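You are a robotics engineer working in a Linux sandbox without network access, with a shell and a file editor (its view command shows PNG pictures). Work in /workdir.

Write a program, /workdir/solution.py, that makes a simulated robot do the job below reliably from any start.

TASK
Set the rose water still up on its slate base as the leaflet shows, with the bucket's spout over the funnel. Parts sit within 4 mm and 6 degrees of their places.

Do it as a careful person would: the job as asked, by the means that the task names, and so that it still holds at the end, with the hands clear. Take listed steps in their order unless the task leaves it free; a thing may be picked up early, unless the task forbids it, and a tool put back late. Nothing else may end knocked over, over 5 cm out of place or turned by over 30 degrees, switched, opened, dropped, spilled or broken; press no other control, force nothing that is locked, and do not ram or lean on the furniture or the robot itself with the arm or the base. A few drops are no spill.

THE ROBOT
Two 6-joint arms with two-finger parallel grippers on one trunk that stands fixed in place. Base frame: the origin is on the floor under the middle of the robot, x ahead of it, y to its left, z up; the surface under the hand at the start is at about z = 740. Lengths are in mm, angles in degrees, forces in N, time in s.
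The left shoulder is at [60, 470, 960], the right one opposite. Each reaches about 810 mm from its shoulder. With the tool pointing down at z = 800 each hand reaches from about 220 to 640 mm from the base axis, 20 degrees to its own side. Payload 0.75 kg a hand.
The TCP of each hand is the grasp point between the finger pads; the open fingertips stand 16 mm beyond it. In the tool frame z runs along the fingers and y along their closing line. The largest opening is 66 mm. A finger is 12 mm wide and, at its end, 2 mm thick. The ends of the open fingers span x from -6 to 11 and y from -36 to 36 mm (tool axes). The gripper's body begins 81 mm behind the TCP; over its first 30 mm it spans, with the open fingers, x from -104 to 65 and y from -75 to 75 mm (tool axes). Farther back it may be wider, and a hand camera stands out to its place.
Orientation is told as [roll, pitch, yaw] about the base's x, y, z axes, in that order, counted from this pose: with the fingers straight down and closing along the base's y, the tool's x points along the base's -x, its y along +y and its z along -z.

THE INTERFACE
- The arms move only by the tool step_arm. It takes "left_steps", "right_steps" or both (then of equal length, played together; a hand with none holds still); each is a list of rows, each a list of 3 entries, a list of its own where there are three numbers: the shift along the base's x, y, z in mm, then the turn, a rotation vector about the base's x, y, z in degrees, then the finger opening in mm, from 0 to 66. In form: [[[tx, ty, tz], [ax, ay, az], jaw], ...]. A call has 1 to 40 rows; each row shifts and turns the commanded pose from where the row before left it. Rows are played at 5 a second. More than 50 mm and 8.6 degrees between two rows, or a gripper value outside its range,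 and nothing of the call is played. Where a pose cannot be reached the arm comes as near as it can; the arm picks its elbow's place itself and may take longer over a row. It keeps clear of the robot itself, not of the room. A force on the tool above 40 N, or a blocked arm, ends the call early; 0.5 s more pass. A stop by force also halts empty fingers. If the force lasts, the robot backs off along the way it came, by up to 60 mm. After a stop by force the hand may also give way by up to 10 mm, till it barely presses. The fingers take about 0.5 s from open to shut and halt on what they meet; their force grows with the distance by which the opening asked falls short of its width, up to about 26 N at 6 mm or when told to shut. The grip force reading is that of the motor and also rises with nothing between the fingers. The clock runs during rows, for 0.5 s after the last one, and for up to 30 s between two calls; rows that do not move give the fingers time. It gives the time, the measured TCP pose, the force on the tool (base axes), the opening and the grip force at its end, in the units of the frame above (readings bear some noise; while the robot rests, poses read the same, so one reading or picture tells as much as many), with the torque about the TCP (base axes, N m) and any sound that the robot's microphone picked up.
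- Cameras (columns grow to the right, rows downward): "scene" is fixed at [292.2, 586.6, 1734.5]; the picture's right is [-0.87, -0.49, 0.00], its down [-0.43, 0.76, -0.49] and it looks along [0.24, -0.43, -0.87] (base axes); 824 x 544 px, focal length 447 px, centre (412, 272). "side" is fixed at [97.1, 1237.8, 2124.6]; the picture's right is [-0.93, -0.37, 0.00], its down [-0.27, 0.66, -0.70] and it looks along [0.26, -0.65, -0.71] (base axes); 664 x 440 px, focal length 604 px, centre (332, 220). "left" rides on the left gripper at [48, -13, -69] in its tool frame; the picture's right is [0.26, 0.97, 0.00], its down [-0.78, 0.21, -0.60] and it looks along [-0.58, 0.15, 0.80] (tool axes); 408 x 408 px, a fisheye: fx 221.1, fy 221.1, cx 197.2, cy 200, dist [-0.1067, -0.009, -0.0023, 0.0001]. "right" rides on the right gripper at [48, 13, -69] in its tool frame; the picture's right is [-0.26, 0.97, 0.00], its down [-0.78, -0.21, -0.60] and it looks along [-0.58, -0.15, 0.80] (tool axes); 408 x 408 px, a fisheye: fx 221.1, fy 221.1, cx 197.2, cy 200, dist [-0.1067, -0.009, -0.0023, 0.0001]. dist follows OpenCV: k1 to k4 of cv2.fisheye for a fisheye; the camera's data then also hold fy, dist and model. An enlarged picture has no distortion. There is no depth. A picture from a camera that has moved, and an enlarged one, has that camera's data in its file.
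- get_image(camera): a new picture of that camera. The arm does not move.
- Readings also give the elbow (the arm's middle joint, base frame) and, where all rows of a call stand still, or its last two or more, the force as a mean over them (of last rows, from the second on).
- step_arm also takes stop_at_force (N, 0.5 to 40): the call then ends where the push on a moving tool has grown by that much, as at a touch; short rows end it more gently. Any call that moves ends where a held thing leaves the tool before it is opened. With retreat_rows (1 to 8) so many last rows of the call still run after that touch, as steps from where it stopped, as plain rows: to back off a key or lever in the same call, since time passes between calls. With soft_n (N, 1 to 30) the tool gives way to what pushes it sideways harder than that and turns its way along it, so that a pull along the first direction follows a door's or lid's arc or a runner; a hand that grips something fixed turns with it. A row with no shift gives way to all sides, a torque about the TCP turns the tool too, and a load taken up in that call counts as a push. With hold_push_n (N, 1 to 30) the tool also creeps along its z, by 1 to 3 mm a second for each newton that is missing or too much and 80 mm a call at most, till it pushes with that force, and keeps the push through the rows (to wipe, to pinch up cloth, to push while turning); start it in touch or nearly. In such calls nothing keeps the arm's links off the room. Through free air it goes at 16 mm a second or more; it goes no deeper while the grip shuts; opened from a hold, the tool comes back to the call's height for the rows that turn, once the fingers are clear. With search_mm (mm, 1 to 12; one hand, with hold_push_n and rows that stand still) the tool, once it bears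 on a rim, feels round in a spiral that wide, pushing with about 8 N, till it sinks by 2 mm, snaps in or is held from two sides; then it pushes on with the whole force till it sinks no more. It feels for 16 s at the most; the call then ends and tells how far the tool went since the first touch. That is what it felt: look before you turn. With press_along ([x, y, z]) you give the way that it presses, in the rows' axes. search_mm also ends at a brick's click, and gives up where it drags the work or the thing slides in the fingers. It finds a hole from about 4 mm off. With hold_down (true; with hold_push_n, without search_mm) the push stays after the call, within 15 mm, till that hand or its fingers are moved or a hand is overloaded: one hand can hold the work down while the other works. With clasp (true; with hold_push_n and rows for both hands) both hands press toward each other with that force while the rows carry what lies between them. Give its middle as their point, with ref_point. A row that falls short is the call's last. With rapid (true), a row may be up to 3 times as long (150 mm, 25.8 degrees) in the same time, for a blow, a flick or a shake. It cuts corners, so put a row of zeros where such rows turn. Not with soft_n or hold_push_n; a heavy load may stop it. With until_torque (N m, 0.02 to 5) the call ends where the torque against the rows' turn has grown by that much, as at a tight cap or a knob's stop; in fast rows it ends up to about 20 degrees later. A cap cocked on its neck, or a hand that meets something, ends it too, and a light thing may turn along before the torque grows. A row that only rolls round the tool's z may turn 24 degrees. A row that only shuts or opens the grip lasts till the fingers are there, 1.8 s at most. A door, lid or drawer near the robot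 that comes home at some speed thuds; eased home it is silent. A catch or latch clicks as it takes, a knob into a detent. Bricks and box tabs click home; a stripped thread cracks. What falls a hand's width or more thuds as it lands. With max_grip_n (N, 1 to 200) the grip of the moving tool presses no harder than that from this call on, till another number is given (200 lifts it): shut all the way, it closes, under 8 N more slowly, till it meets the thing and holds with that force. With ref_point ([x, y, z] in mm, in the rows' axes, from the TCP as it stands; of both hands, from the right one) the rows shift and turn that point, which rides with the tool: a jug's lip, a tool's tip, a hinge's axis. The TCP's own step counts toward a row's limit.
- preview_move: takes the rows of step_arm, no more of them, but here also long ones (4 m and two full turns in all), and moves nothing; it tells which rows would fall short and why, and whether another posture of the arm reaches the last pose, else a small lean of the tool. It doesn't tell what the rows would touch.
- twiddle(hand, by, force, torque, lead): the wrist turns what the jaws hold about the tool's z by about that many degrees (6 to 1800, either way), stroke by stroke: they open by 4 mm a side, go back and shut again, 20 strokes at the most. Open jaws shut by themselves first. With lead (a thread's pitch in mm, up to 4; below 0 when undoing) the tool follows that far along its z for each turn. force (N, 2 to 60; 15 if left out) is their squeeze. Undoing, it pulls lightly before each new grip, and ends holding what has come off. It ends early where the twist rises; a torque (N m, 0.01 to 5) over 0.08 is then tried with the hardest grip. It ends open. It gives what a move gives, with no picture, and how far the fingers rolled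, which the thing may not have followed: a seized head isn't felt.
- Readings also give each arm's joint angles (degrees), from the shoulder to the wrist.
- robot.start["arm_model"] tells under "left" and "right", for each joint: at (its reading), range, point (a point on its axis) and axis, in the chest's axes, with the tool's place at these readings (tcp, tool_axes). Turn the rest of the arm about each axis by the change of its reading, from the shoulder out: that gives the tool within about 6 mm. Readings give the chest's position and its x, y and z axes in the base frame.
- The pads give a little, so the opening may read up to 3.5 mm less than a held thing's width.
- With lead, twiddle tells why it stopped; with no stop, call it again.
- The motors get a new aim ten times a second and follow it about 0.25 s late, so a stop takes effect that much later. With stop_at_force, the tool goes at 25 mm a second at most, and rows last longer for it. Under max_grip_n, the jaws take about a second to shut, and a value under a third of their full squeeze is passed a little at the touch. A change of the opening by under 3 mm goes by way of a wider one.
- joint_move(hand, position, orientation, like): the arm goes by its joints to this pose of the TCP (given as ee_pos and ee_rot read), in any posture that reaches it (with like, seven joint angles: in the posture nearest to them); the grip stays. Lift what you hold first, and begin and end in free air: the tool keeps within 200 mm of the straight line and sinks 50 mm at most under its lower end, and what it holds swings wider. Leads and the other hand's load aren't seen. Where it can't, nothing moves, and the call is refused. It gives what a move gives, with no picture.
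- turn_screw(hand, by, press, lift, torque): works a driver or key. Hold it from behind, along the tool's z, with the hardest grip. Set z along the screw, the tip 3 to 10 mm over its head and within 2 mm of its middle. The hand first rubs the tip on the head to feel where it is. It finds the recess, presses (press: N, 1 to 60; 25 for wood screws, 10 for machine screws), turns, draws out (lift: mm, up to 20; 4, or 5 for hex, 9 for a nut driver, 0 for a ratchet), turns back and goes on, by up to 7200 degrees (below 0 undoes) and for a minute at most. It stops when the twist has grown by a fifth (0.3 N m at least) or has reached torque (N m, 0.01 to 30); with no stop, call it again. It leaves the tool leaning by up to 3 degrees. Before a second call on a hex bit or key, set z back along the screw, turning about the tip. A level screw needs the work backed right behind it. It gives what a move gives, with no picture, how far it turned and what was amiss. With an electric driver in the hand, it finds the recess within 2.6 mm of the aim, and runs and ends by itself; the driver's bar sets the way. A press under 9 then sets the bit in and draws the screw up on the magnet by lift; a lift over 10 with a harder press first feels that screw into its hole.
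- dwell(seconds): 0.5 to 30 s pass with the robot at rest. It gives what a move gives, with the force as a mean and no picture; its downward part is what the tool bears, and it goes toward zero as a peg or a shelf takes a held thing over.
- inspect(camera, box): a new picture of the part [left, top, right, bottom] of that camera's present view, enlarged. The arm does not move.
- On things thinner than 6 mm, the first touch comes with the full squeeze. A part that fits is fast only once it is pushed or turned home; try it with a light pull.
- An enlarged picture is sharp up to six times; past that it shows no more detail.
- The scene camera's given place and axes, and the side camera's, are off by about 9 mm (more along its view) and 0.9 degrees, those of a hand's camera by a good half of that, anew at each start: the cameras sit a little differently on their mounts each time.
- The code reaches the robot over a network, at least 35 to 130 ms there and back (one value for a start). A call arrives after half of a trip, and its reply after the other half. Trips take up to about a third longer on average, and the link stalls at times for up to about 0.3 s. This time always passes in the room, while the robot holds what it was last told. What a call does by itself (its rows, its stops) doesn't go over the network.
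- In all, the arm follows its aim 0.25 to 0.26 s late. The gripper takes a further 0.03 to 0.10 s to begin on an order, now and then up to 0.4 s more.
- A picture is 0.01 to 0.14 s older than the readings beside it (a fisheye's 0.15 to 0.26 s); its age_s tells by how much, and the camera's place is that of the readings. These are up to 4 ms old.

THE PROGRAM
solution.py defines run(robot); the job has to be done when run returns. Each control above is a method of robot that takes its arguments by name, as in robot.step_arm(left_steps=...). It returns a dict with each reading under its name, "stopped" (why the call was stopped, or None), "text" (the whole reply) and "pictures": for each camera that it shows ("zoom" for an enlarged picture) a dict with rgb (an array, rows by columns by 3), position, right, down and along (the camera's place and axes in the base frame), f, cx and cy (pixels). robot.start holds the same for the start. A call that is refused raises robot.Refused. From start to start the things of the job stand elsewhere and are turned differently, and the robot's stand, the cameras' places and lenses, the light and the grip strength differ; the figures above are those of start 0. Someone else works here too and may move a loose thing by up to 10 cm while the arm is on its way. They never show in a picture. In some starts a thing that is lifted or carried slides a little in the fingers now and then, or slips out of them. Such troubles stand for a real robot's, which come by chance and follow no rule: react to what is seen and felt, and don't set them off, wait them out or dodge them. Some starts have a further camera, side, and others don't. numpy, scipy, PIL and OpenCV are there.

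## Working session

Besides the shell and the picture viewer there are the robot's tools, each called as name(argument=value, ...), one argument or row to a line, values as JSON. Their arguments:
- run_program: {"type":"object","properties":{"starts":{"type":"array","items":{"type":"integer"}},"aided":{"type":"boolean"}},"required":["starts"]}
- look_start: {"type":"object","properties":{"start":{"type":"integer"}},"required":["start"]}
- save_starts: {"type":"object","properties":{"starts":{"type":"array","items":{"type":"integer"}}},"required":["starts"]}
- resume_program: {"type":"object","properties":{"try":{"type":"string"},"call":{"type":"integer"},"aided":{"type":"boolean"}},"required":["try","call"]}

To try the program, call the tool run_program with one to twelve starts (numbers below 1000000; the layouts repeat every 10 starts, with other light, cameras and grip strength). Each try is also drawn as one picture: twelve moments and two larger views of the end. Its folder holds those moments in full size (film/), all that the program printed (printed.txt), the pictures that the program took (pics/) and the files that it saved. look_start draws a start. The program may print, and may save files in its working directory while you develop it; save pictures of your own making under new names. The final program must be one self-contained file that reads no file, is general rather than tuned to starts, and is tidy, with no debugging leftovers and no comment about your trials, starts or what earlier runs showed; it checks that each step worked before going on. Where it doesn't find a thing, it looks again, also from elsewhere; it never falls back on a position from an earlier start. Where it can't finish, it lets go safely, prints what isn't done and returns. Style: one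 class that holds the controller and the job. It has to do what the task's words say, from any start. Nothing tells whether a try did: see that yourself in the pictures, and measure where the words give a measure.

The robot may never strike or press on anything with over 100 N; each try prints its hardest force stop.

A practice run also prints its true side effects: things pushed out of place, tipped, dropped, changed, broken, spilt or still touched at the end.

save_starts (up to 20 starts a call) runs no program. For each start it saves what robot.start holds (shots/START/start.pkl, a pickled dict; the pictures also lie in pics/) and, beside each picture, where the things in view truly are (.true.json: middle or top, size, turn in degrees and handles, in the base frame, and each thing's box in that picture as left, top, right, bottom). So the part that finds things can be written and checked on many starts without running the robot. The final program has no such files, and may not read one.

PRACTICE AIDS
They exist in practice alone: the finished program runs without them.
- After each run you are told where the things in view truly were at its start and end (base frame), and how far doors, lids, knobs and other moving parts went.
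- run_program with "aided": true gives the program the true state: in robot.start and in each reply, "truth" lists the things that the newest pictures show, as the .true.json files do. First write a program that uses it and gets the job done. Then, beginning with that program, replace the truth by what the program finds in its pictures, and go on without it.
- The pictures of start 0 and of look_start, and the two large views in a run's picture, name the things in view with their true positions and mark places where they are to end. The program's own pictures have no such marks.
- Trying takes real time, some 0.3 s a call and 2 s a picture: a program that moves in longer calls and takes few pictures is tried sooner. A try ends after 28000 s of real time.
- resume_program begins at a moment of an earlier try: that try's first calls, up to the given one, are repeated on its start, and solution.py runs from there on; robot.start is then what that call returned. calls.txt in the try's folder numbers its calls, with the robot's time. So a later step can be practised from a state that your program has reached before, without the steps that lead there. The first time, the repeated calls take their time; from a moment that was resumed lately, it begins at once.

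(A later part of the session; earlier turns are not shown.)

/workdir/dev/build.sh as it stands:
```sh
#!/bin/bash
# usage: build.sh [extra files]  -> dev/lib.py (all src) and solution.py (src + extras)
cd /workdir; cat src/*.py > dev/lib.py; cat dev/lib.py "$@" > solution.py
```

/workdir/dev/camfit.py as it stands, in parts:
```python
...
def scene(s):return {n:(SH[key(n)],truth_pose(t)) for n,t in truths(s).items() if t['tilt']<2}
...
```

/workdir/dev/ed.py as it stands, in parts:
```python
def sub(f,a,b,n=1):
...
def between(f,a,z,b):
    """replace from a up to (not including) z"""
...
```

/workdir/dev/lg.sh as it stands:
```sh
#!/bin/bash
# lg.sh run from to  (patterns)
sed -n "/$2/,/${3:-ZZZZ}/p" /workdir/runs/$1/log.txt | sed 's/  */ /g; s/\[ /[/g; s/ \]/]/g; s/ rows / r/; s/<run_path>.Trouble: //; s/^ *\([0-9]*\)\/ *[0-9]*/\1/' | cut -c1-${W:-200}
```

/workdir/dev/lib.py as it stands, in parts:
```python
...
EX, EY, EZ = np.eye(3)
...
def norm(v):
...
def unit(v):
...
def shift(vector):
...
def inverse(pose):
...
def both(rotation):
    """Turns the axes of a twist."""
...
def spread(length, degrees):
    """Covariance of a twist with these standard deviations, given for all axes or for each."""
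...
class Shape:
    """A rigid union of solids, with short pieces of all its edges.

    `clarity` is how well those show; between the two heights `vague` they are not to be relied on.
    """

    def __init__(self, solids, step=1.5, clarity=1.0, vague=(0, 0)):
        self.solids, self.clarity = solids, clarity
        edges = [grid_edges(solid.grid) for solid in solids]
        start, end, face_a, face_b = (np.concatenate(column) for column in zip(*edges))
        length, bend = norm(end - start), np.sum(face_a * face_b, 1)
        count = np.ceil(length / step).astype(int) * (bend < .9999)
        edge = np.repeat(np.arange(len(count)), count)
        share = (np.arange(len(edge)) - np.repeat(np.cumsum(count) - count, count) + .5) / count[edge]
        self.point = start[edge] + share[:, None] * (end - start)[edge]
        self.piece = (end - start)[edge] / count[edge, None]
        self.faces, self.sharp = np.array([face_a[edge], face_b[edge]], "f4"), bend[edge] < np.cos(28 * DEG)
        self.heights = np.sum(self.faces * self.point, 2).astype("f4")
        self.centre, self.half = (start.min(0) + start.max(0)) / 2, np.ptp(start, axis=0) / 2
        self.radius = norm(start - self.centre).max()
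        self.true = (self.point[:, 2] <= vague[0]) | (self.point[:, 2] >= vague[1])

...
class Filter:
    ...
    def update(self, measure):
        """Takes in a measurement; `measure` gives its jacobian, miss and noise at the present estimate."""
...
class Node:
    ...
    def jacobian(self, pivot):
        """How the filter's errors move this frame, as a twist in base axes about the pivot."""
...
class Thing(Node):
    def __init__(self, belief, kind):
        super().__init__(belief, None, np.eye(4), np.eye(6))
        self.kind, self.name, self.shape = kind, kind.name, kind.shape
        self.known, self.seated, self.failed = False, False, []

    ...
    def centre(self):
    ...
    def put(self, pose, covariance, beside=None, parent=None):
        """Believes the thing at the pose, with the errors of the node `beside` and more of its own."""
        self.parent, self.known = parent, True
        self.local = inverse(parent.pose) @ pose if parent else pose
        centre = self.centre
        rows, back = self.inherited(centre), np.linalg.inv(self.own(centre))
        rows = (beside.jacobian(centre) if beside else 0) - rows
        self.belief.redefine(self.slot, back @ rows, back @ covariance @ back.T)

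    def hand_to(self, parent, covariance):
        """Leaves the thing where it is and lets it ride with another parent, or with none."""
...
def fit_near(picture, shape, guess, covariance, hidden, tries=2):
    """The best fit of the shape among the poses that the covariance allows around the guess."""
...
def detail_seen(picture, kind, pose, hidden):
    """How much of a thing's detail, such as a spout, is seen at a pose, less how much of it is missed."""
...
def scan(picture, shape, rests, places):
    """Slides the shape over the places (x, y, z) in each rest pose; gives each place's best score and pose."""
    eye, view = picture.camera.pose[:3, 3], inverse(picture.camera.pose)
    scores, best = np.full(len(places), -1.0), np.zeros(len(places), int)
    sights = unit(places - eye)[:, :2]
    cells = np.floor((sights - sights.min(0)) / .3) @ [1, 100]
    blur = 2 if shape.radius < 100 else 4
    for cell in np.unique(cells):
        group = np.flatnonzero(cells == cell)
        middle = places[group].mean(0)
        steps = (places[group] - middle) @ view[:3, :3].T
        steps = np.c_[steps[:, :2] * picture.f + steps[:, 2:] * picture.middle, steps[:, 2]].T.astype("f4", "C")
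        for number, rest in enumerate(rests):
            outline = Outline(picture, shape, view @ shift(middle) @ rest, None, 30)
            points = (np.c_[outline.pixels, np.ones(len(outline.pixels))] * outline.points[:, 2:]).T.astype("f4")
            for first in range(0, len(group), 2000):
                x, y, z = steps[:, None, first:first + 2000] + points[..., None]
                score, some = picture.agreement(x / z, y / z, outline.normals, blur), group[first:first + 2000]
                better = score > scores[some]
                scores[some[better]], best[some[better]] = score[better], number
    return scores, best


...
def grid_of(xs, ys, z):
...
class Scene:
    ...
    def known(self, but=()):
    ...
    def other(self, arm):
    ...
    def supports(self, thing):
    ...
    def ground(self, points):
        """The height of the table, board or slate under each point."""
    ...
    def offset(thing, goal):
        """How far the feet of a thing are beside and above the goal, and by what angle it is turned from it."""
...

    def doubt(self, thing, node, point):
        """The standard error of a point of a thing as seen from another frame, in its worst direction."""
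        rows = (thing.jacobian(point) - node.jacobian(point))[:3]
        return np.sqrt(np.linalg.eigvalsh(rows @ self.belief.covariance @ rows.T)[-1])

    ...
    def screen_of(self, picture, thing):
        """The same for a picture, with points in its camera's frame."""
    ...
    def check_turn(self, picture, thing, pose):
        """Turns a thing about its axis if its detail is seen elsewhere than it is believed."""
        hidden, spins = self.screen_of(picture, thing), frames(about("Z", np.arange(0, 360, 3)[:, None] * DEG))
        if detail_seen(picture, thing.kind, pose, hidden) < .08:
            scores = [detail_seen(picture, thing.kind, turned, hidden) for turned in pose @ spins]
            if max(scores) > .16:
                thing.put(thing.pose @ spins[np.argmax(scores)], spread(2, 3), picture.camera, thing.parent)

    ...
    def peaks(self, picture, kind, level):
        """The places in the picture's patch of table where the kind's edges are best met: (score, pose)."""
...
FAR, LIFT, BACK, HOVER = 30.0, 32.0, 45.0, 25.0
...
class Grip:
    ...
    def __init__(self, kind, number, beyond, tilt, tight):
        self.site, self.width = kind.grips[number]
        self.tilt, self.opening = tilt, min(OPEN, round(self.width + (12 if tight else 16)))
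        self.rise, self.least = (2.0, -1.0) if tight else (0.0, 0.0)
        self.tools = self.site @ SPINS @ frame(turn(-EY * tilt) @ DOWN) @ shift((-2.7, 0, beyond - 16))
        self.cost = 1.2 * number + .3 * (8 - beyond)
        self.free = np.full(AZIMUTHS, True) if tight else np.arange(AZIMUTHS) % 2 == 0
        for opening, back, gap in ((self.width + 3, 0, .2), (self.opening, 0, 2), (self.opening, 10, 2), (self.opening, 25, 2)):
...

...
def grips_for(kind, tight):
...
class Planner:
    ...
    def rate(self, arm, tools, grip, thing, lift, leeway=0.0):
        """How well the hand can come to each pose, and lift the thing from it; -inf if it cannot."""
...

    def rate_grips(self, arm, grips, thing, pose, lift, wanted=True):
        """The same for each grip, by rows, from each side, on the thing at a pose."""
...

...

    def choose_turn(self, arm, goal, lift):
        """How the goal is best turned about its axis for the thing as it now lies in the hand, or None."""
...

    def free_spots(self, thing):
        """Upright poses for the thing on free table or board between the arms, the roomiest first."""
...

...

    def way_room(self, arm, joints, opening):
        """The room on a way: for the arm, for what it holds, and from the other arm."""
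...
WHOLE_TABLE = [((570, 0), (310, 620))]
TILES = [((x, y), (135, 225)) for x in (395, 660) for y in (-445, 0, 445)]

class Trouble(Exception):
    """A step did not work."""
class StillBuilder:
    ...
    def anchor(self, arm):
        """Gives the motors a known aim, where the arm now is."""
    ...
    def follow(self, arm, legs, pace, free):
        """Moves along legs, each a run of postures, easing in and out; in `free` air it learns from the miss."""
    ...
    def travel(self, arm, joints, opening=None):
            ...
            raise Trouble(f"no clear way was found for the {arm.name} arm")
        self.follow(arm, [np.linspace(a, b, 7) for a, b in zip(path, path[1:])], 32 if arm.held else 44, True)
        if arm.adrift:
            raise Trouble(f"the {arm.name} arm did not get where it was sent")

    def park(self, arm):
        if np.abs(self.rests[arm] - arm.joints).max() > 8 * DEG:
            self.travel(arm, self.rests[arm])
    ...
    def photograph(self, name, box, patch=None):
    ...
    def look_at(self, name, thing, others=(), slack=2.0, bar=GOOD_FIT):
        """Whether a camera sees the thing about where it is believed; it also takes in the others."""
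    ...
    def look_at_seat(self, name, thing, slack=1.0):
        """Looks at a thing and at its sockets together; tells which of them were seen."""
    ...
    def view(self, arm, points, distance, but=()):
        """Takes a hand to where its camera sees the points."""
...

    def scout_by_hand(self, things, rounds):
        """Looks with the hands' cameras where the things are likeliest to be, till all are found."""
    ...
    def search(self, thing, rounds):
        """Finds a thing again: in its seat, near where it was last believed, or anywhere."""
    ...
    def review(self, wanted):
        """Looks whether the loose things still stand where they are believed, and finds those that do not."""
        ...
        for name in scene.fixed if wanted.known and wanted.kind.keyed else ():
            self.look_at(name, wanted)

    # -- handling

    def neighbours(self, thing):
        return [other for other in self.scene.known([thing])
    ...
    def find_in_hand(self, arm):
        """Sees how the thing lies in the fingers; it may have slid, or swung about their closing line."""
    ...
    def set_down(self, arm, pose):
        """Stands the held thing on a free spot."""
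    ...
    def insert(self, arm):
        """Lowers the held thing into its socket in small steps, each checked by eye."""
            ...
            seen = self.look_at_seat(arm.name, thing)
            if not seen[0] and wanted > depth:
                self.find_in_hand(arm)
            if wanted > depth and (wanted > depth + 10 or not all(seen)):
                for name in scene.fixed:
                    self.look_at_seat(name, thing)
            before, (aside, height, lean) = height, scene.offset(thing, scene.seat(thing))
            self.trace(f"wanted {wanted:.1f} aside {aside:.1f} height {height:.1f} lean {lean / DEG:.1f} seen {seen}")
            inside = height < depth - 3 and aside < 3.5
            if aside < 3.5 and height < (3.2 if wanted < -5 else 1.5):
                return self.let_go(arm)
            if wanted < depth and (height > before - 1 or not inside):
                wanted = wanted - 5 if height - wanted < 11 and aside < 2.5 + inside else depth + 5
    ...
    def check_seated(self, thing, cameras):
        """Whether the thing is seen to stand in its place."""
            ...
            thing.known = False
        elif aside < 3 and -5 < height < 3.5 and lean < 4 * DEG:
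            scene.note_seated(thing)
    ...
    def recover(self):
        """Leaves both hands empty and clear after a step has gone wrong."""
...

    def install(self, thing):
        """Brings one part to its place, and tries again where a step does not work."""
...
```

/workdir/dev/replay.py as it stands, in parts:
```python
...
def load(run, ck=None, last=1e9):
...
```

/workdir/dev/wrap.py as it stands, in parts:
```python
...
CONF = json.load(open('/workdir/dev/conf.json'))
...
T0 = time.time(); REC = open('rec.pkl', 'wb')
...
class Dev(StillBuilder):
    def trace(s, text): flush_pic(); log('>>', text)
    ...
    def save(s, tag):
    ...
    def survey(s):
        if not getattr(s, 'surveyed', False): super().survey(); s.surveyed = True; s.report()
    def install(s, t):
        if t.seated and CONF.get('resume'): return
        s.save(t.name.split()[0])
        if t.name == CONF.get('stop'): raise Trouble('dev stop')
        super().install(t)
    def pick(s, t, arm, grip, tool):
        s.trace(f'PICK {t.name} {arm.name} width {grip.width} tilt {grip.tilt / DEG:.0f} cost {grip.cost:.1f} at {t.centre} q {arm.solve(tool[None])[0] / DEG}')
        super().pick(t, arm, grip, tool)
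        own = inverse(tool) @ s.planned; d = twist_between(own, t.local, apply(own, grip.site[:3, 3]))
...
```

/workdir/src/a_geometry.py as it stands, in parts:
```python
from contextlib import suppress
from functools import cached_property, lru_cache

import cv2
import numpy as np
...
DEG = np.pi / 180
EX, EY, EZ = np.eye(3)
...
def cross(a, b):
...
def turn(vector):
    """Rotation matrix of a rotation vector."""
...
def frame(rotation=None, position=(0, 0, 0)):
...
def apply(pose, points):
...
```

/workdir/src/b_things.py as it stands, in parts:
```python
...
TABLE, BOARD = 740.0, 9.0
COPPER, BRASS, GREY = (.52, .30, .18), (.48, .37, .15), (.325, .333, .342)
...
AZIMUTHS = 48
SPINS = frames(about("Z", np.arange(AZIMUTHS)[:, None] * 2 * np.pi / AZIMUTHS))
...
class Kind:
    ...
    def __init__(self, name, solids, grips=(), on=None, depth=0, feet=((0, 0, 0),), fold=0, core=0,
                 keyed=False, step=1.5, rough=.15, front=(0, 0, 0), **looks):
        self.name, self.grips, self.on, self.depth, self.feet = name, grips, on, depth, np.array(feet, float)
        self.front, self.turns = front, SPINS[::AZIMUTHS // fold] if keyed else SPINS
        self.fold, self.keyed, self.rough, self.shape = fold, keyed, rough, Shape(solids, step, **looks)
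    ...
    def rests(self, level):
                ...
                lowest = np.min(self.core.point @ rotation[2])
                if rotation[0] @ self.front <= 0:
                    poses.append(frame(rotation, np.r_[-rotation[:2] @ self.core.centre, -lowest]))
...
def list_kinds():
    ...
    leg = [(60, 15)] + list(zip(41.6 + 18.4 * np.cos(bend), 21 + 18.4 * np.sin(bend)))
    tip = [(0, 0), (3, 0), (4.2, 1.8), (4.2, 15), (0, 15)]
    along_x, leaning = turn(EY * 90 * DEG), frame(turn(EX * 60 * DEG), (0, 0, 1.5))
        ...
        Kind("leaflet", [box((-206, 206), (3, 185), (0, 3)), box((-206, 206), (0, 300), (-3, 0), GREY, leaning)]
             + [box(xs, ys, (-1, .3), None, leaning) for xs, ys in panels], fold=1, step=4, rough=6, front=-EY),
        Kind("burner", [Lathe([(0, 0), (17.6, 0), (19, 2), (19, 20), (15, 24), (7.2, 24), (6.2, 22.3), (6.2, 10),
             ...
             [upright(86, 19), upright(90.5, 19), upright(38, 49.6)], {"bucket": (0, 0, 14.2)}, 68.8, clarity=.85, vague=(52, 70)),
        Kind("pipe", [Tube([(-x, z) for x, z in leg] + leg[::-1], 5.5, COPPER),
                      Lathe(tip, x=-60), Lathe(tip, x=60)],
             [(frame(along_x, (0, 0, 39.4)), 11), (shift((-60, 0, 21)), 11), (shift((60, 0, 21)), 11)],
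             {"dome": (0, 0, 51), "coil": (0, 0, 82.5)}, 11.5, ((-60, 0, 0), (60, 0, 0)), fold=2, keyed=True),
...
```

View /workdir/view/a.png

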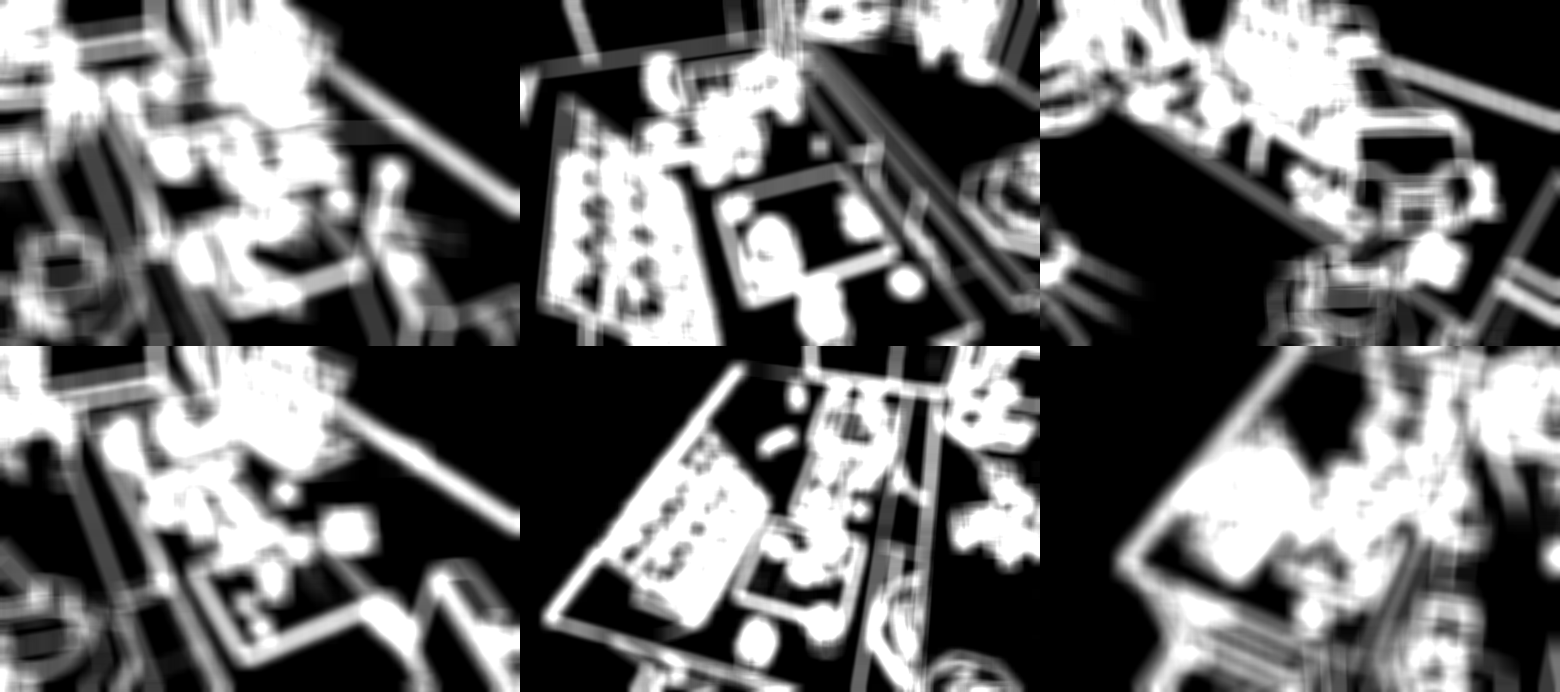

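```bash
cd /workdir/dev; export OMP_NUM_THREADS=1 OPENBLAS_NUM_THREADS=1; python - <<'E'
from ed import *
sub('a','''    `clarity` is how well those show; between the two heights `vague` they are not to be relied on.
''','''    `clarity` is how well those show; between the two heights `vague` they are not to be relied on.
    A shape with a `front` can only be told from that side.
''')
sub('a','''clarity=1.0, vague=(0, 0)):
        self.solids, self.clarity = solids, clarity''','''clarity=1.0, vague=(0, 0), front=(0, 0, 0)):
        self.solids, self.clarity, self.front = solids, clarity, np.array(front)''')
sub('b','rough=.15, front=(0, 0, 0), **looks','rough=.15, **looks')
sub('b','self.front, self.turns = front, SPINS','self.turns = SPINS')
sub('b','rotation[0] @ self.front <= 0','rotation[0] @ self.shape.front <= 0')
sub('b','front=-EY)','front=leaning[:3, 2])')
sub('d','''        for number, rest in enumerate(rests):
''','''        for number, rest in enumerate(rests):
            if unit(eye - middle) @ rest[:3, :3] @ shape.front < .22 * norm(shape.front):
                continue
''')
sub('b','tip = [(0, 0), (3, 0), (4.2, 1.8), (4.2, 15), (0, 15)]','tip = [(0, 0), (3.7, 0), (4.9, 1.8), (4.9, 15), (0, 15)]')
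sub('b','leg[::-1], 5.5, COPPER)','leg[::-1], 5.9, COPPER)')
sub('b','(0, 0, 39.4)), 11), (shift((-60, 0, 21)), 11), (shift((60, 0, 21)), 11)]','(0, 0, 39.4)), 12), (shift((-60, 0, 21)), 12), (shift((60, 0, 21)), 12)]')
E
./build.sh dev/wrap.py; python t_leaf.py 015_start61 015_start66 015_start62 015_start64 015_start68 015_start69 013_start50 013_start52 013_start53 013_start54 013_start55 013_start57 012_start40 012_start42 012_start43 012_start44 012_start45 012_start47;  python t_leaf.py 015_start61 015_start66 >/dev/null
```

```text
015_start61 False [0. 0.] 0 0 1
015_start66 True [658. 308.] -90 0.55 1
015_start62 True [680. 285.] -92 0.54 2
015_start64 True [744. 225.] -81 0.53 1
015_start68 True [732. 459.] -96 0.6 1
015_start69 True [689. 278.] -87 0.57 1
013_start50 True [706. 282.] -101 0.57 1
013_start52 True [668. 280.] -92 0.59 1
013_start53 True [714. 207.] -94 0.59 1
013_start54 True [707. 219.] -79 0.56 1
013_start55 True [662. 166.] -98 0.61 1
013_start57 True [690. 267.] -92 0.62 1
012_start40 True [739. 287.] -98 0.58 1
012_start42 True [666. 275.] -93 0.58 1Traceback (most recent call last):
  File "/workdir/dev/t_leaf.py", line 10, in <module>
    t=sc.things['leaflet']; p=pics[0]; im=p.rgb[:,:,::-1].copy()
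                              ~~~~^^^
IndexError: list index out of range
```

View /workdir/view/a.png

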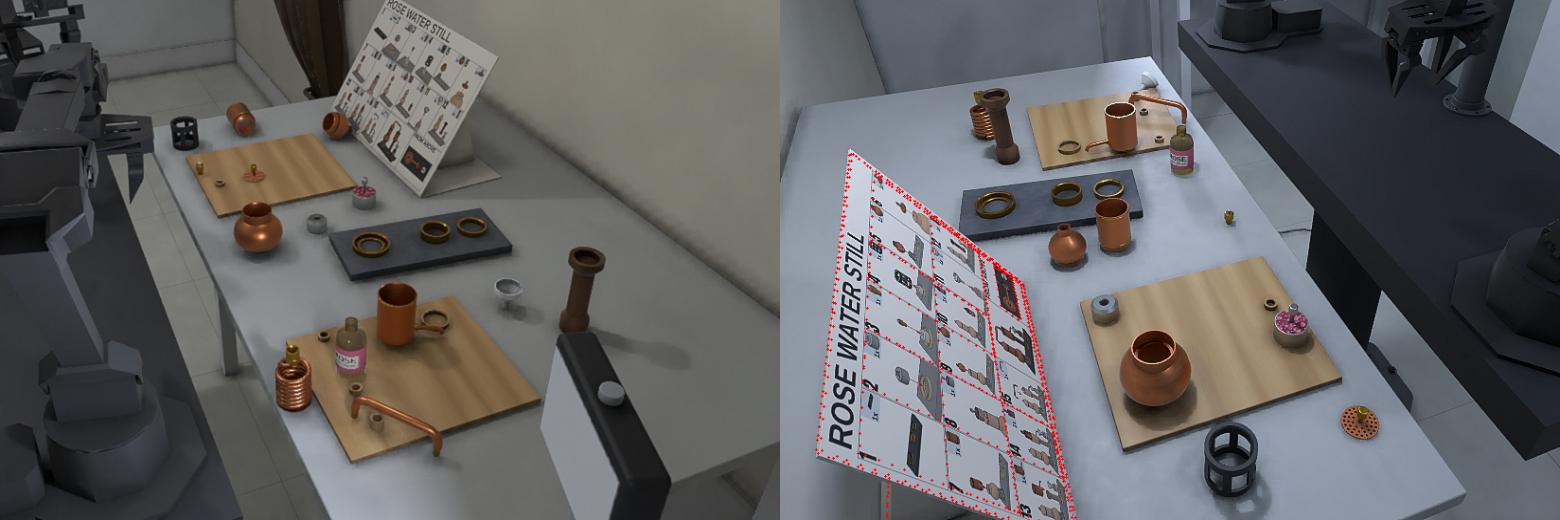

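```bash
cd /workdir/dev; export OMP_NUM_THREADS=1 OPENBLAS_NUM_THREADS=1; cat > t_leaf3.py <<'E'
from replay import *
for run in sys.argv[1:]:
    m,b,r=load(run,None,30); sc=b.scene; pics=[]; globals().update({k:v for k,v in m.__dict__.items() if not k.startswith('__') and k not in('run','load')})
    for a in sc.arms: b.park(a)
    (x, y), (deep, wide) = patch=WHOLE_TABLE[0]
    p=b.photograph('scene',[0,0,1,1],patch); t=sc.things['leaflet']; view=inverse(p.camera.pose); o=''
    for score,rest in sc.peaks(p,t.kind,0):
        leeway=spread((8, 8, .2), (.05, .05, 3)); doubt = p.camera.jacobian(rest[:3, 3])[2:5]; leeway[2:5, 2:5] += doubt @ sc.belief.covariance @ doubt.T
        fit = fit_near(p, t.shape, view @ rest, both(view[:3, :3]) @ leeway @ both(view[:3, :3]).T, sc.screen_of(p,t), 1)
        o+=f' | {score:.2f} {rest[:2,3].round()} {np.degrees(np.arctan2(rest[1,0],rest[0,0])):.0f} q{fit.quality:.2f} s{fit.share:.2f}'
    print(run[-2:],o)
E
python t_leaf3.py 015_start61 015_start64 015_start62 013_start53
```

```text
61  | 0.36 [735. 252.] -84 q0.43 s0.98 | 0.29 [626. 127.] -90 q0.18 s1.00 | 0.26 [457. 127.] -12 q0.07 s1.00 | 0.25 [734. 118.] -90 q0.27 s1.00
64  | 0.35 [784. 287.] -72 q0.30 s0.98 | 0.27 [609.  99.] -84 q0.18 s1.00 | 0.26 [744. 217.] -90 q0.55 s0.95 | 0.25 [474. -62.] -90 q0.05 s1.00
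62  | 0.27 [673.  46.] -12 q0.07 s0.57 | 0.27 [708. 299.] -96 q0.52 s0.53 | 0.25 [504.  54.] -60 q0.05 s0.62 | 0.25 [483. -43.] -96 q0.11 s0.35
53  | 0.41 [708. 218.] -96 q0.59 s1.00 | 0.29 [716. 343.] -90 q0.24 s1.00 | 0.24 [ 502. -168.] -174 q0.14 s1.00 | 0.23 [726.  27.] -84 q0.04 s1.00
```

```bash
cd /workdir/dev; export OMP_NUM_THREADS=1 OPENBLAS_NUM_THREADS=1; python - <<'E'
from ed import *
sub('b','front=leaning[:3, 2])','clarity=.8, front=leaning[:3, 2])')
sub('d','''    blur = 2 if shape.radius < 100 else 4
''','''    blur, count = (2, 30) if shape.radius < 100 else (4, 50)
''')
sub('d','view @ shift(middle) @ rest, None, 30)','view @ shift(middle) @ rest, None, count)')
between('f','    def rate_grips(self','    def choose_turn(self','''    def rate_grips(self, grips, thing, pose, lift, wanted=True):
        """The same for each arm, grip and side, on the thing at a pose; also gives the hand's poses."""
        if not thing.kind.keyed:
            pose = pose @ frame(turn(EZ * np.arctan2(pose[2, 1], pose[2, 0])))
        tools, scores = pose @ np.array([grip.tools for grip in grips]), np.full((2, len(grips), AZIMUTHS), -np.inf)
        for opening, grip in {grip.opening: grip for grip in grips}.items():
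            alike = np.array([one.free & (one.opening == opening) for one in grips])
            for arm, own, some in zip(self.scene.arms, scores, np.broadcast_to(wanted & alike, scores.shape)):
                if some.any():
                    own[some] = self.rate(arm, tools[some], grip, thing, lift)
        weight = cross(apply(pose, thing.shape.centre) - apply(pose, np.array([one.site[:3, 3] for one in grips])), EZ)
        return scores - .08 * np.abs(np.sum(weight[:, None] * tools[..., :3, 1], -1)), tools

    def rate_goal(self, grips, thing, goal, lift, wanted=True):
        """How well each arm, grip and side serves to put the thing at the goal, turned as it may be."""
        if thing.kind.keyed:
            return np.max([self.rate_grips(grips, thing, goal @ spin, lift, wanted)[0] for spin in thing.kind.turns], 0)
        rows = np.any(np.atleast_3d(wanted), 2, keepdims=True)
        return self.rate_grips(grips, thing, goal, lift, rows)[0].max(2, keepdims=True)

    def choose_grip(self, grips, thing, pose, ends):
        """The best (score, arm, grip, hand pose) to take the thing from a pose, given each grip's worth at the end."""
        scores, tools = self.rate_grips(grips, thing, pose, LIFT, np.isfinite(ends))
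        scores += ends - [[grip.cost] for grip in grips] - np.abs(np.array([grip.tools for grip in grips])[..., 2, 0] + .45)
        for tool in thing.failed:
            scores -= 3 * (np.sum(tools[..., :3, :3] * tool[:3, :3], (2, 3)) > 2.75)
        arm, row, side = best = np.unravel_index(np.argmax(scores), scores.shape)
        return (scores[best], self.scene.arms[arm], grips[row], tools[row, side]) if np.isfinite(scores[best]) else None

''')
between('f','    def free_spots(self','    def way_room(self','''    def free_spots(self, thing, lying=False):
        """Poses for the thing, upright or as it now lies, on free table or board, the roomiest first."""
        kind, places = thing.kind, grid_of(range(350, 661, 20), range(-480, 481, 20), TABLE)
        rotation = thing.pose[:3, :3] if lying else np.eye(3)
        rest = frame(rotation, np.r_[-rotation[:2] @ kind.core.centre, -np.min(kind.shape.point @ rotation[2])])
        places[:, 2] = self.scene.ground(places)
        others = np.vstack([apply(other.pose, other.kind.skin)[:, :2] for other in self.scene.known([thing])])
        free = cdist(places[:, :2], others).min(1) - kind.core.half[:2].max()
        free[places[:, 2] > TABLE + BOARD] = 0
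        worth = np.minimum(free, 50) - .15 * norm(places[:, :2] - [450, 0])
        for _ in range(14):
            best = np.argmax(np.where(free > 10, worth, -np.inf))
            if free[best] > 10:
                free[norm(places - places[best]) < 55] = 0
                spins = SPINS[::6] if lying else SPINS[:AZIMUTHS // kind.fold:6] if kind.keyed else SPINS[:1]
                for spot in shift(places[best]) @ spins @ rest:
                    if cdist(apply(spot, kind.skin)[:, :2], others).min() > 10:
                        yield spot

    def stopovers(self, thing, grips, lying):
        """Free spots that the thing can be taken to, each with the best grip for that."""
        usable = np.isfinite(self.rate_grips(grips, thing, thing.pose, LIFT)[0])
        for spot in self.free_spots(thing, lying) if usable.any() else ():
            first = self.choose_grip(grips, thing, thing.pose, self.rate_goal(grips, thing, spot, HOVER, usable))
            if first:
                yield spot, first

    def plan(self, thing):
        """(arm, grip, hand pose, stopover): how to take the thing to its seat, or else to a stopover, or None.

        Where no stopover leads straight to the seat, it is the one that offers most grips from the thing's top.
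        """
        kind, seat, options, found = thing.kind, self.scene.seat(thing), [], []
        for tight in (False, True):
            grips = grips_for(kind, tight)
            options.append((grips, self.rate_goal(grips, thing, seat, kind.depth + HOVER)))
            direct = self.choose_grip(grips, thing, thing.pose, options[-1][1])
            if direct:
                return *direct[1:], None
        ways, usual = [option for option in options if np.isfinite(option[1]).any()], options[0][0]
        for lying in (False, True)[:1 + (thing.pose[2, 2] < .9)] if ways else ():
            for grips, _ in options:
                for spot, first in islice(self.stopovers(thing, grips, lying), 16):
                    onward = self.choose_grip(ways[0][0], thing, spot, ways[0][1])
                    if onward:
                        worth = onward[0] - .3 * len(found)
                    else:
                        counts = np.isfinite(self.rate_grips(usual, thing, spot, LIFT)[0]).sum((0, 2))
                        worth = np.sqrt(counts @ [max(0, np.cos(grip.tilt)) for grip in usual])
                    found.append((bool(onward), worth + first[0], *first[1:], spot))
                    if sum(one[0] for one in found) >= 4:
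                        break
                if any(one[0] for one in found):
                    return max(found, key=lambda one: one[:2])[2:]
        return max(found, key=lambda one: one[1])[2:] if found else None

''')
sub('a','from functools import cached_property, lru_cache\n','from functools import cached_property, lru_cache\nfrom itertools import islice\n')
E
./build.sh dev/wrap.py; head -30 ../src/a_geometry.py; cat > t_b.py <<'E'
from replay import *
import time
run,name=sys.argv[1:3]; m,b,r=load(run,name); globals().update({k:v for k,v in m.__dict__.items() if not k.startswith('__') and k not in('run','load','name')})
sc,pl=b.scene,b.planner; t=next(x for x in sc.parts if x.name.startswith(name)); np.set_printoptions(precision=2)
if len(sys.argv)>3: x,y,a=map(float,sys.argv[3:6]); sc.things['leaflet'].put(frame(turn(EZ*a*DEG),(x,y,740)),spread(1,1))
for hop in range(4):
    t0=time.time(); p=pl.plan(t)
    if p is None: print(run,'NONE %.0fs'%(time.time()-t0)); break
    arm,g,tool,stop=p; print(run,arm.name,'tilt %.0f w%s rise %s'%(g.tilt/DEG,g.width,g.rise),'hand',tool[:3,2],None if stop is None else (stop[:3,3].round(),stop[:3,2]),'%.0fs'%(time.time()-t0),flush=True)
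    if stop is None: break
    t.put(stop,spread(1,1))
E
(python t_b.py 015_start66 burner 658 308 -90;python t_b.py 015_start61 dome 735 250 -84) >/tmp/o1 2>&1 & timeout 550 python t_b.py 015_start64 bucket; wait; cat /tmp/o1
```

```text
from contextlib import suppress
from functools import cached_property, lru_cache
from itertools import islice

import cv2
import numpy as np
from scipy.linalg import block_diag
from scipy.sparse.csgraph import dijkstra
from scipy.spatial import ConvexHull
from scipy.spatial.distance import cdist
from scipy.spatial.transform import Rotation

DEG = np.pi / 180
EX, EY, EZ = np.eye(3)


# ---------------------------------------------------------------- rigid motion

def norm(v):
    return np.sqrt(np.einsum("...i,...i->...", v, v))


def cross(a, b):
    return a[..., [1, 2, 0]] * b[..., [2, 0, 1]] - a[..., [2, 0, 1]] * b[..., [1, 2, 0]]


def unit(v):
    return v / (norm(v)[..., None] + 1e-12)


015_start64 right tilt 120 w58 rise 2.0 hand [ 0.56  0.1  -0.83] (array([ 509., -354.,  779.]), array([-0.94,  0.33, -0.01])) 24s
015_start64 right tilt 45 w58 rise 0.0 hand [ 0.66 -0.27 -0.7 ] (array([ 470., -340.,  749.]), array([0., 0., 1.])) 5s
015_start64 right tilt 15 w58 rise 0.0 hand [ 0.    0.26 -0.97] None 0s
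015_start66 left tilt 15 w38 rise 0.0 hand [ 0.23 -0.12 -0.97] (array([390.,  60., 740.]), array([0., 0., 1.])) 4s
015_start66 right tilt 45 w38 rise 0.0 hand [-0.18  0.68 -0.71] None 0s
015_start61 left tilt 135 w58 rise 0.0 hand [ 0.32 -0.33 -0.89] (array([448.,  20., 780.]), array([-0.57, -0.65, -0.51])) 6s
015_start61 right tilt -90 w58 rise 0.0 hand [ 0.34  0.38 -0.86] None 1s
```

```bash
cd /workdir; W=125 dev/lg.sh 015_start61 '' | grep -B5 -A7 "did not get" ; echo; W=125 dev/lg.sh 015_start64 '' | grep -B7 -A12 "TROUBLE the right arm was"
```

```text
sed: -e expression #1, char 0: no previous regular expression
sed: -e expression #1, char 0: no previous regular expression
```

```bash
cd /workdir; W=125 dev/lg.sh 015_start61 . | grep -B4 -A5 "did not get" ; echo; W=125 dev/lg.sh 015_start64 . | grep -B6 -A12 "TROUBLE the right arm was"
```

```text
789 planned basket None
789 0239_scene | slate + q0.57 s0.79 x4 d0.0 | bottle + q0.67 s1.00 x0 d0.0 | funnel + q0.67 s1.00 x0 d0.0 | pillar + q0.76 s
789 >> PICK basket left width 12 tilt 75 cost 2.4 at [626.7 64.6 769.1] q [-44.4 61.5 69.5 131.6 38.4 -141.3]
798 #240 l r38 pos [535.8 72.6 857.3] F [0. -0.2 2.1] w 27.9 
798 >> TROUBLE the left arm did not get where it was sent
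802 0241_scene | basket ? q0.77 s0.07 | dome + q0.69 s1.00 x0 d0.1
803 planned basket None
803 0242_scene | slate + q0.58 s0.79 x4 d0.0 | bottle + q0.66 s1.00 x0 d0.0 | funnel + q0.63 s1.00 x0 d0.0 | pillar + q0.76 s
803 >> PICK basket left width 12 tilt 75 cost 2.4 at [626.8 64.6 769.1] q [-44.5 61.6 69.2 130.9 38.7 -140.7]
806 #243 l r0 pos [538.2 71.6 860.6] F [-2.2 1.9 -0.2] w 27.9 

1142 #330 r r8 pos [623.9 -662.9 773.5] F [0.4 -0.3 0.7] w 50.9 
1147 #331 r r10 pos [621.7 -663.4 802.5] F [-0.5 -0.5 -2.9] w 50.7 
1148 0327_right | pillar + q0.86 s0.76 x1 d0.1
1148 0332_right | pillar + q0.88 s0.68 x24 d5.0
1148 >> in hand: shift [1.7 0.1 -2.8] turn [0. -7.1 -0.6] width 50.7
1157 #333 r r40 pos [623.2 -664.1 808.6] F [-1.7 0.7 0.2] w 0.0 stopped in row 1 (right hand): the held thing left the tool; 
1157 >> TROUBLE the right arm was stopped: stopped in row 1 (right hand): the held thing left the tool; the commanded pose is
1158 0334_right | pillar ? q0.20 s0.54
1158 >> TROUBLE the pillar left the fingers
1162 #336 r r0 pos [624.4 -663.6 809.2] F [1.9 -0.8 -0.8] w 0.0 
1171 #337 r r40 pos [115. -215.3 1038.1] F [1.1 2.3 1.4] w 0.0 
1172 #338 r r3 pos [113.4 -216.5 1037.6] F [0.2 2.7 2.7] w 0.0 
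1174 0335_scene | slate ? q0.00 s0.00 | bucket ? q0.00 s0.00 | coil + q0.59 s0.25 x3 d0.1 | pipe ? q0.00 s0.00
1176 0339_scene | pillar - q0.06 s0.77
1178 0340_side | pillar ? q0.19 s0.16
1188 0341_scene | cooler + q0.63 s0.96 x1 d0.1
1191 0342_side | cooler + q0.71 s0.28 x3 d0.1
1191 0343_side | pillar + q0.69 s1.00 x0 d0.4
1191 >> found pillar L1 [656.7 -591.1 764.] tilt 88 q0.72 -> True 0.69
```

```bash
cd /workdir/dev; export OMP_NUM_THREADS=1 OPENBLAS_NUM_THREADS=1; python - <<'E'
from ed import *
sub('f','self.cost = 1.2 * number + .3 * (8 - beyond)','self.cost = 1.2 * number + .3 * (8 - beyond) + 3 * tight')
sub('f','return scores - .08 * np.abs','return scores - .12 * np.abs')
sub('c','self.known, self.seated, self.failed = False, False, []','self.known, self.seated, self.turn_seen, self.failed = False, False, False, []')
sub('c','self.parent, self.known = parent, True','self.parent, self.known, self.turn_seen = parent, True, False')
sub('e','''        if detail_seen(picture, thing.kind, pose, hidden) < .08:
            scores''','''        if detail_seen(picture, thing.kind, pose, hidden) > .1:
            thing.turn_seen = True
        else:
            scores''')
sub('g','''        self.follow(arm, [np.linspace(a, b, 7) for a, b in zip(path, path[1:])], 32 if arm.held else 44, True)
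        if arm.adrift:
''','''        self.follow(arm, [np.linspace(a, b, 7) for a, b in zip(path, path[1:])], 32 if arm.held else 44, True)
        if arm.adrift and np.abs(joints - arm.joints).max() < 10 * DEG:
            self.anchor(arm)
            self.follow(arm, [np.linspace(arm.joints, joints, 7)], 14, True)
        if arm.adrift:
''')
sub('g','''    def scout_by_hand(self''','''    def look_closely(self, thing):
        """Looks at a thing and its neighbours with the nearer hand's camera, from a new side."""
        arm = self.scene.arms[int(thing.centre[1] < 0)]
        with suppress(Trouble):
            self.view(arm, apply(thing.pose, thing.kind.skin), 230, [thing])
            if self.look_at(arm.name, thing, self.neighbours(thing), slack=4) is False:
                thing.known = False

    def scout_by_hand(self''')
sub('g','''            self.look_at(name, wanted)
''','''            self.look_at(name, wanted)
        for _ in range(3):
            if wanted.known and wanted.kind.detail and not wanted.turn_seen:
                self.look_closely(wanted)
''')
sub('g','''            if not seen[0] and wanted > depth:
                self.find_in_hand(arm)
            if wanted > depth and (wanted > depth + 10 or not all(seen)):
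                for name in scene.fixed:
                    self.look_at_seat(name, thing)
''','''            if not seen[0] and wanted > depth:
                self.find_in_hand(arm)
            if wanted > depth and (wanted > depth + 10 or not all(seen)):
                views = [seen] + [self.look_at_seat(name, thing) for name in scene.fixed]
                if any(sights.count(False) > 1 and not any(sights) for sights in list(zip(*views))[1:]):
                    raise Trouble(f"the place for the {thing.name} is not where it was")
''')
sub('g','''            inside = height < depth - 3 and aside < 3.5
''','''            inside = height < depth - 3 and aside < 3.5
            if lean > 20 * DEG:
                raise Trouble(f"the {thing.name} has turned in the fingers")
''')
between('g','    def install(self, thing):',None,'''    def check_still(self):
        """Looks with the arms out of the way whether the slate and the parts on it are still in their places."""
        scene, slate = self.scene, self.scene.things["slate"]
        for arm in scene.arms:
            self.park(arm)
        for thing in [slate] + [part for part in scene.parts if part.seated]:
            if thing is slate or all(one.seated or one is slate for one in scene.supports(thing)):
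                seen = [self.look_at(name, thing, slack=slack) for name in scene.fixed for slack in (1.5,)]
                if False in seen and not any(seen):
                    self.look_closely(thing)
                if thing is slate and not thing.known:
                    self.search(slate, 6)
                if thing is slate or thing.known and self.scene.is_home(thing, 1.5):
                    continue
            thing.seated = False
            thing.hand_to(None, spread(1, 1))

    def install(self, thing):
        """Brings one part to its place, or to a stopover on the way there."""
        scene = self.scene
        self.review(thing)
        if not thing.known:
            raise Trouble(f"the {thing.name} was not found")
        if scene.offset(thing, scene.seat(thing))[0] < 4 and self.check_seated(thing, scene.fixed):
            return
        plan = self.planner.plan(thing)
        if plan is None:
            self.look_closely(thing)
            raise Trouble(f"no grip takes the {thing.name} to its place")
        arm, grip, tool, stopover = plan
        self.pick(thing, arm, grip, tool)
        if stopover is None:
            self.insert(arm)
            self.check_seated(thing, [arm.name] + scene.fixed)
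        else:
            self.set_down(arm, stopover)

    def assemble(self):
        """Takes the first part that is not in its place, again and again, till a last look finds none."""
        tries = Counter()
        while todo := [part for part in self.scene.parts if not part.seated]:
            tries[todo[0]] += 1
            if tries[todo[0]] > TRIES:
                return
            try:
                self.install(todo[0])
                if todo[0].seated and len(todo) == 1:
                    self.check_still()
            except Trouble as trouble:
                print(trouble)
                self.recover()
                with suppress(Trouble):
                    self.check_still()

    def run(self):
        """Finds everything, then puts the parts together in the leaflet's order."""
        try:
            self.survey()
            self.assemble()
        except (Trouble, self.robot.Refused) as trouble:
            print(trouble)
            self.recover()
        for arm in self.scene.arms:
            with suppress(Trouble):
                self.park(arm)
        missing = [part.name for part in self.scene.parts if not part.seated]
        print("Not in place: " + ", ".join(missing) if missing else "The still is set up.")
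''')
sub('g','for name in scene.fixed for slack in (1.5,)]','for name in scene.fixed]')
sub('g','self.look_at(name, thing, slack=slack) for name in scene.fixed]','self.look_at(name, thing, slack=1.5) for name in scene.fixed]')
sub('g','self.scene.is_home(thing, 1.5)','scene.is_home(thing)')
sub('g','elif aside < 3 and -5 < height < 3.5 and lean < 4 * DEG:','elif scene.is_home(thing):')
sub('g','TILES = [','TRIES = 9\nTILES = [')
sub('e','''    def doubt(self, thing''','''    def is_home(self, thing):
        aside, height, lean = self.offset(thing, self.seat(thing))
        return aside < 3 and -5 < height < 3.5 and lean < 4.5 * DEG

    def doubt(self, thing''')
sub('a','from contextlib import suppress\n','from collections import Counter\nfrom contextlib import suppress\n')
between('w','    def install(s, t):','    def pick(s','''    def install(s, t):
        tag = t.name.split()[0]; k = s.__dict__.setdefault('cks', Counter()); k[tag] += 1
        s.save(tag + (str(k[tag]) if k[tag] > 1 else ''))
        if t.name == CONF.get('stop') or time.time() - T0 > CONF.get('limit', 1e9): raise KeyError('dev stop')
        super().install(t)
    def check_still(s):
        super().check_still(); s.trace('STILL ' + ' '.join('%s %.1f/%.1f/%.1f' % (t.name[:4], *(np.array(s.scene.offset(t, s.scene.seat(t))) * [1, 1, 1 / DEG])) for t in s.scene.parts if t.seated))
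''')
E
./build.sh dev/wrap.py; echo '{"limit":3000}' > conf.json; cat > t_smoke.py <<'E'
from replay import *
m,b,r=load(sys.argv[1],None,int(sys.argv[2]))
try: b.run()
except Diverged as e: print('diverged',e)
E
python t_smoke.py 015_start69 90; tail -3 /tmp/rp_start69/log.txt | cut -c1-150
```

```text
diverged (24, 'inspect')
  14/ 15 >> found wick holder L0 [295.7 489.7 753.6] tilt 1 q0.62 -> True 0.69
  18/ 19   0023_scene 
  18/ 19 >> found pipe L0 [ 332.1 -329.8  768.1] tilt 5 q0.80 -> False 0.80
```

```bash
cd /workdir; ls; cat dev/conf.json; wc -l src/*; ls runs | tail -20
```

```text
__pycache__
dev
pics
runs
shots
solution.py
src
start0
view
{"limit":3000}
   297 src/a_geometry.py
   135 src/b_things.py
   257 src/c_estimate.py
   214 src/d_vision.py
   356 src/e_scene.py
   268 src/f_plan.py
   502 src/g_job.py
  2029 total
011_start39
012_start40
012_start42
012_start43
012_start44
012_start45
012_start47
013_start50
013_start52
013_start53
013_start54
013_start55
013_start57
014_start50
015_start61
015_start62
015_start64
015_start66
015_start68
015_start69
```

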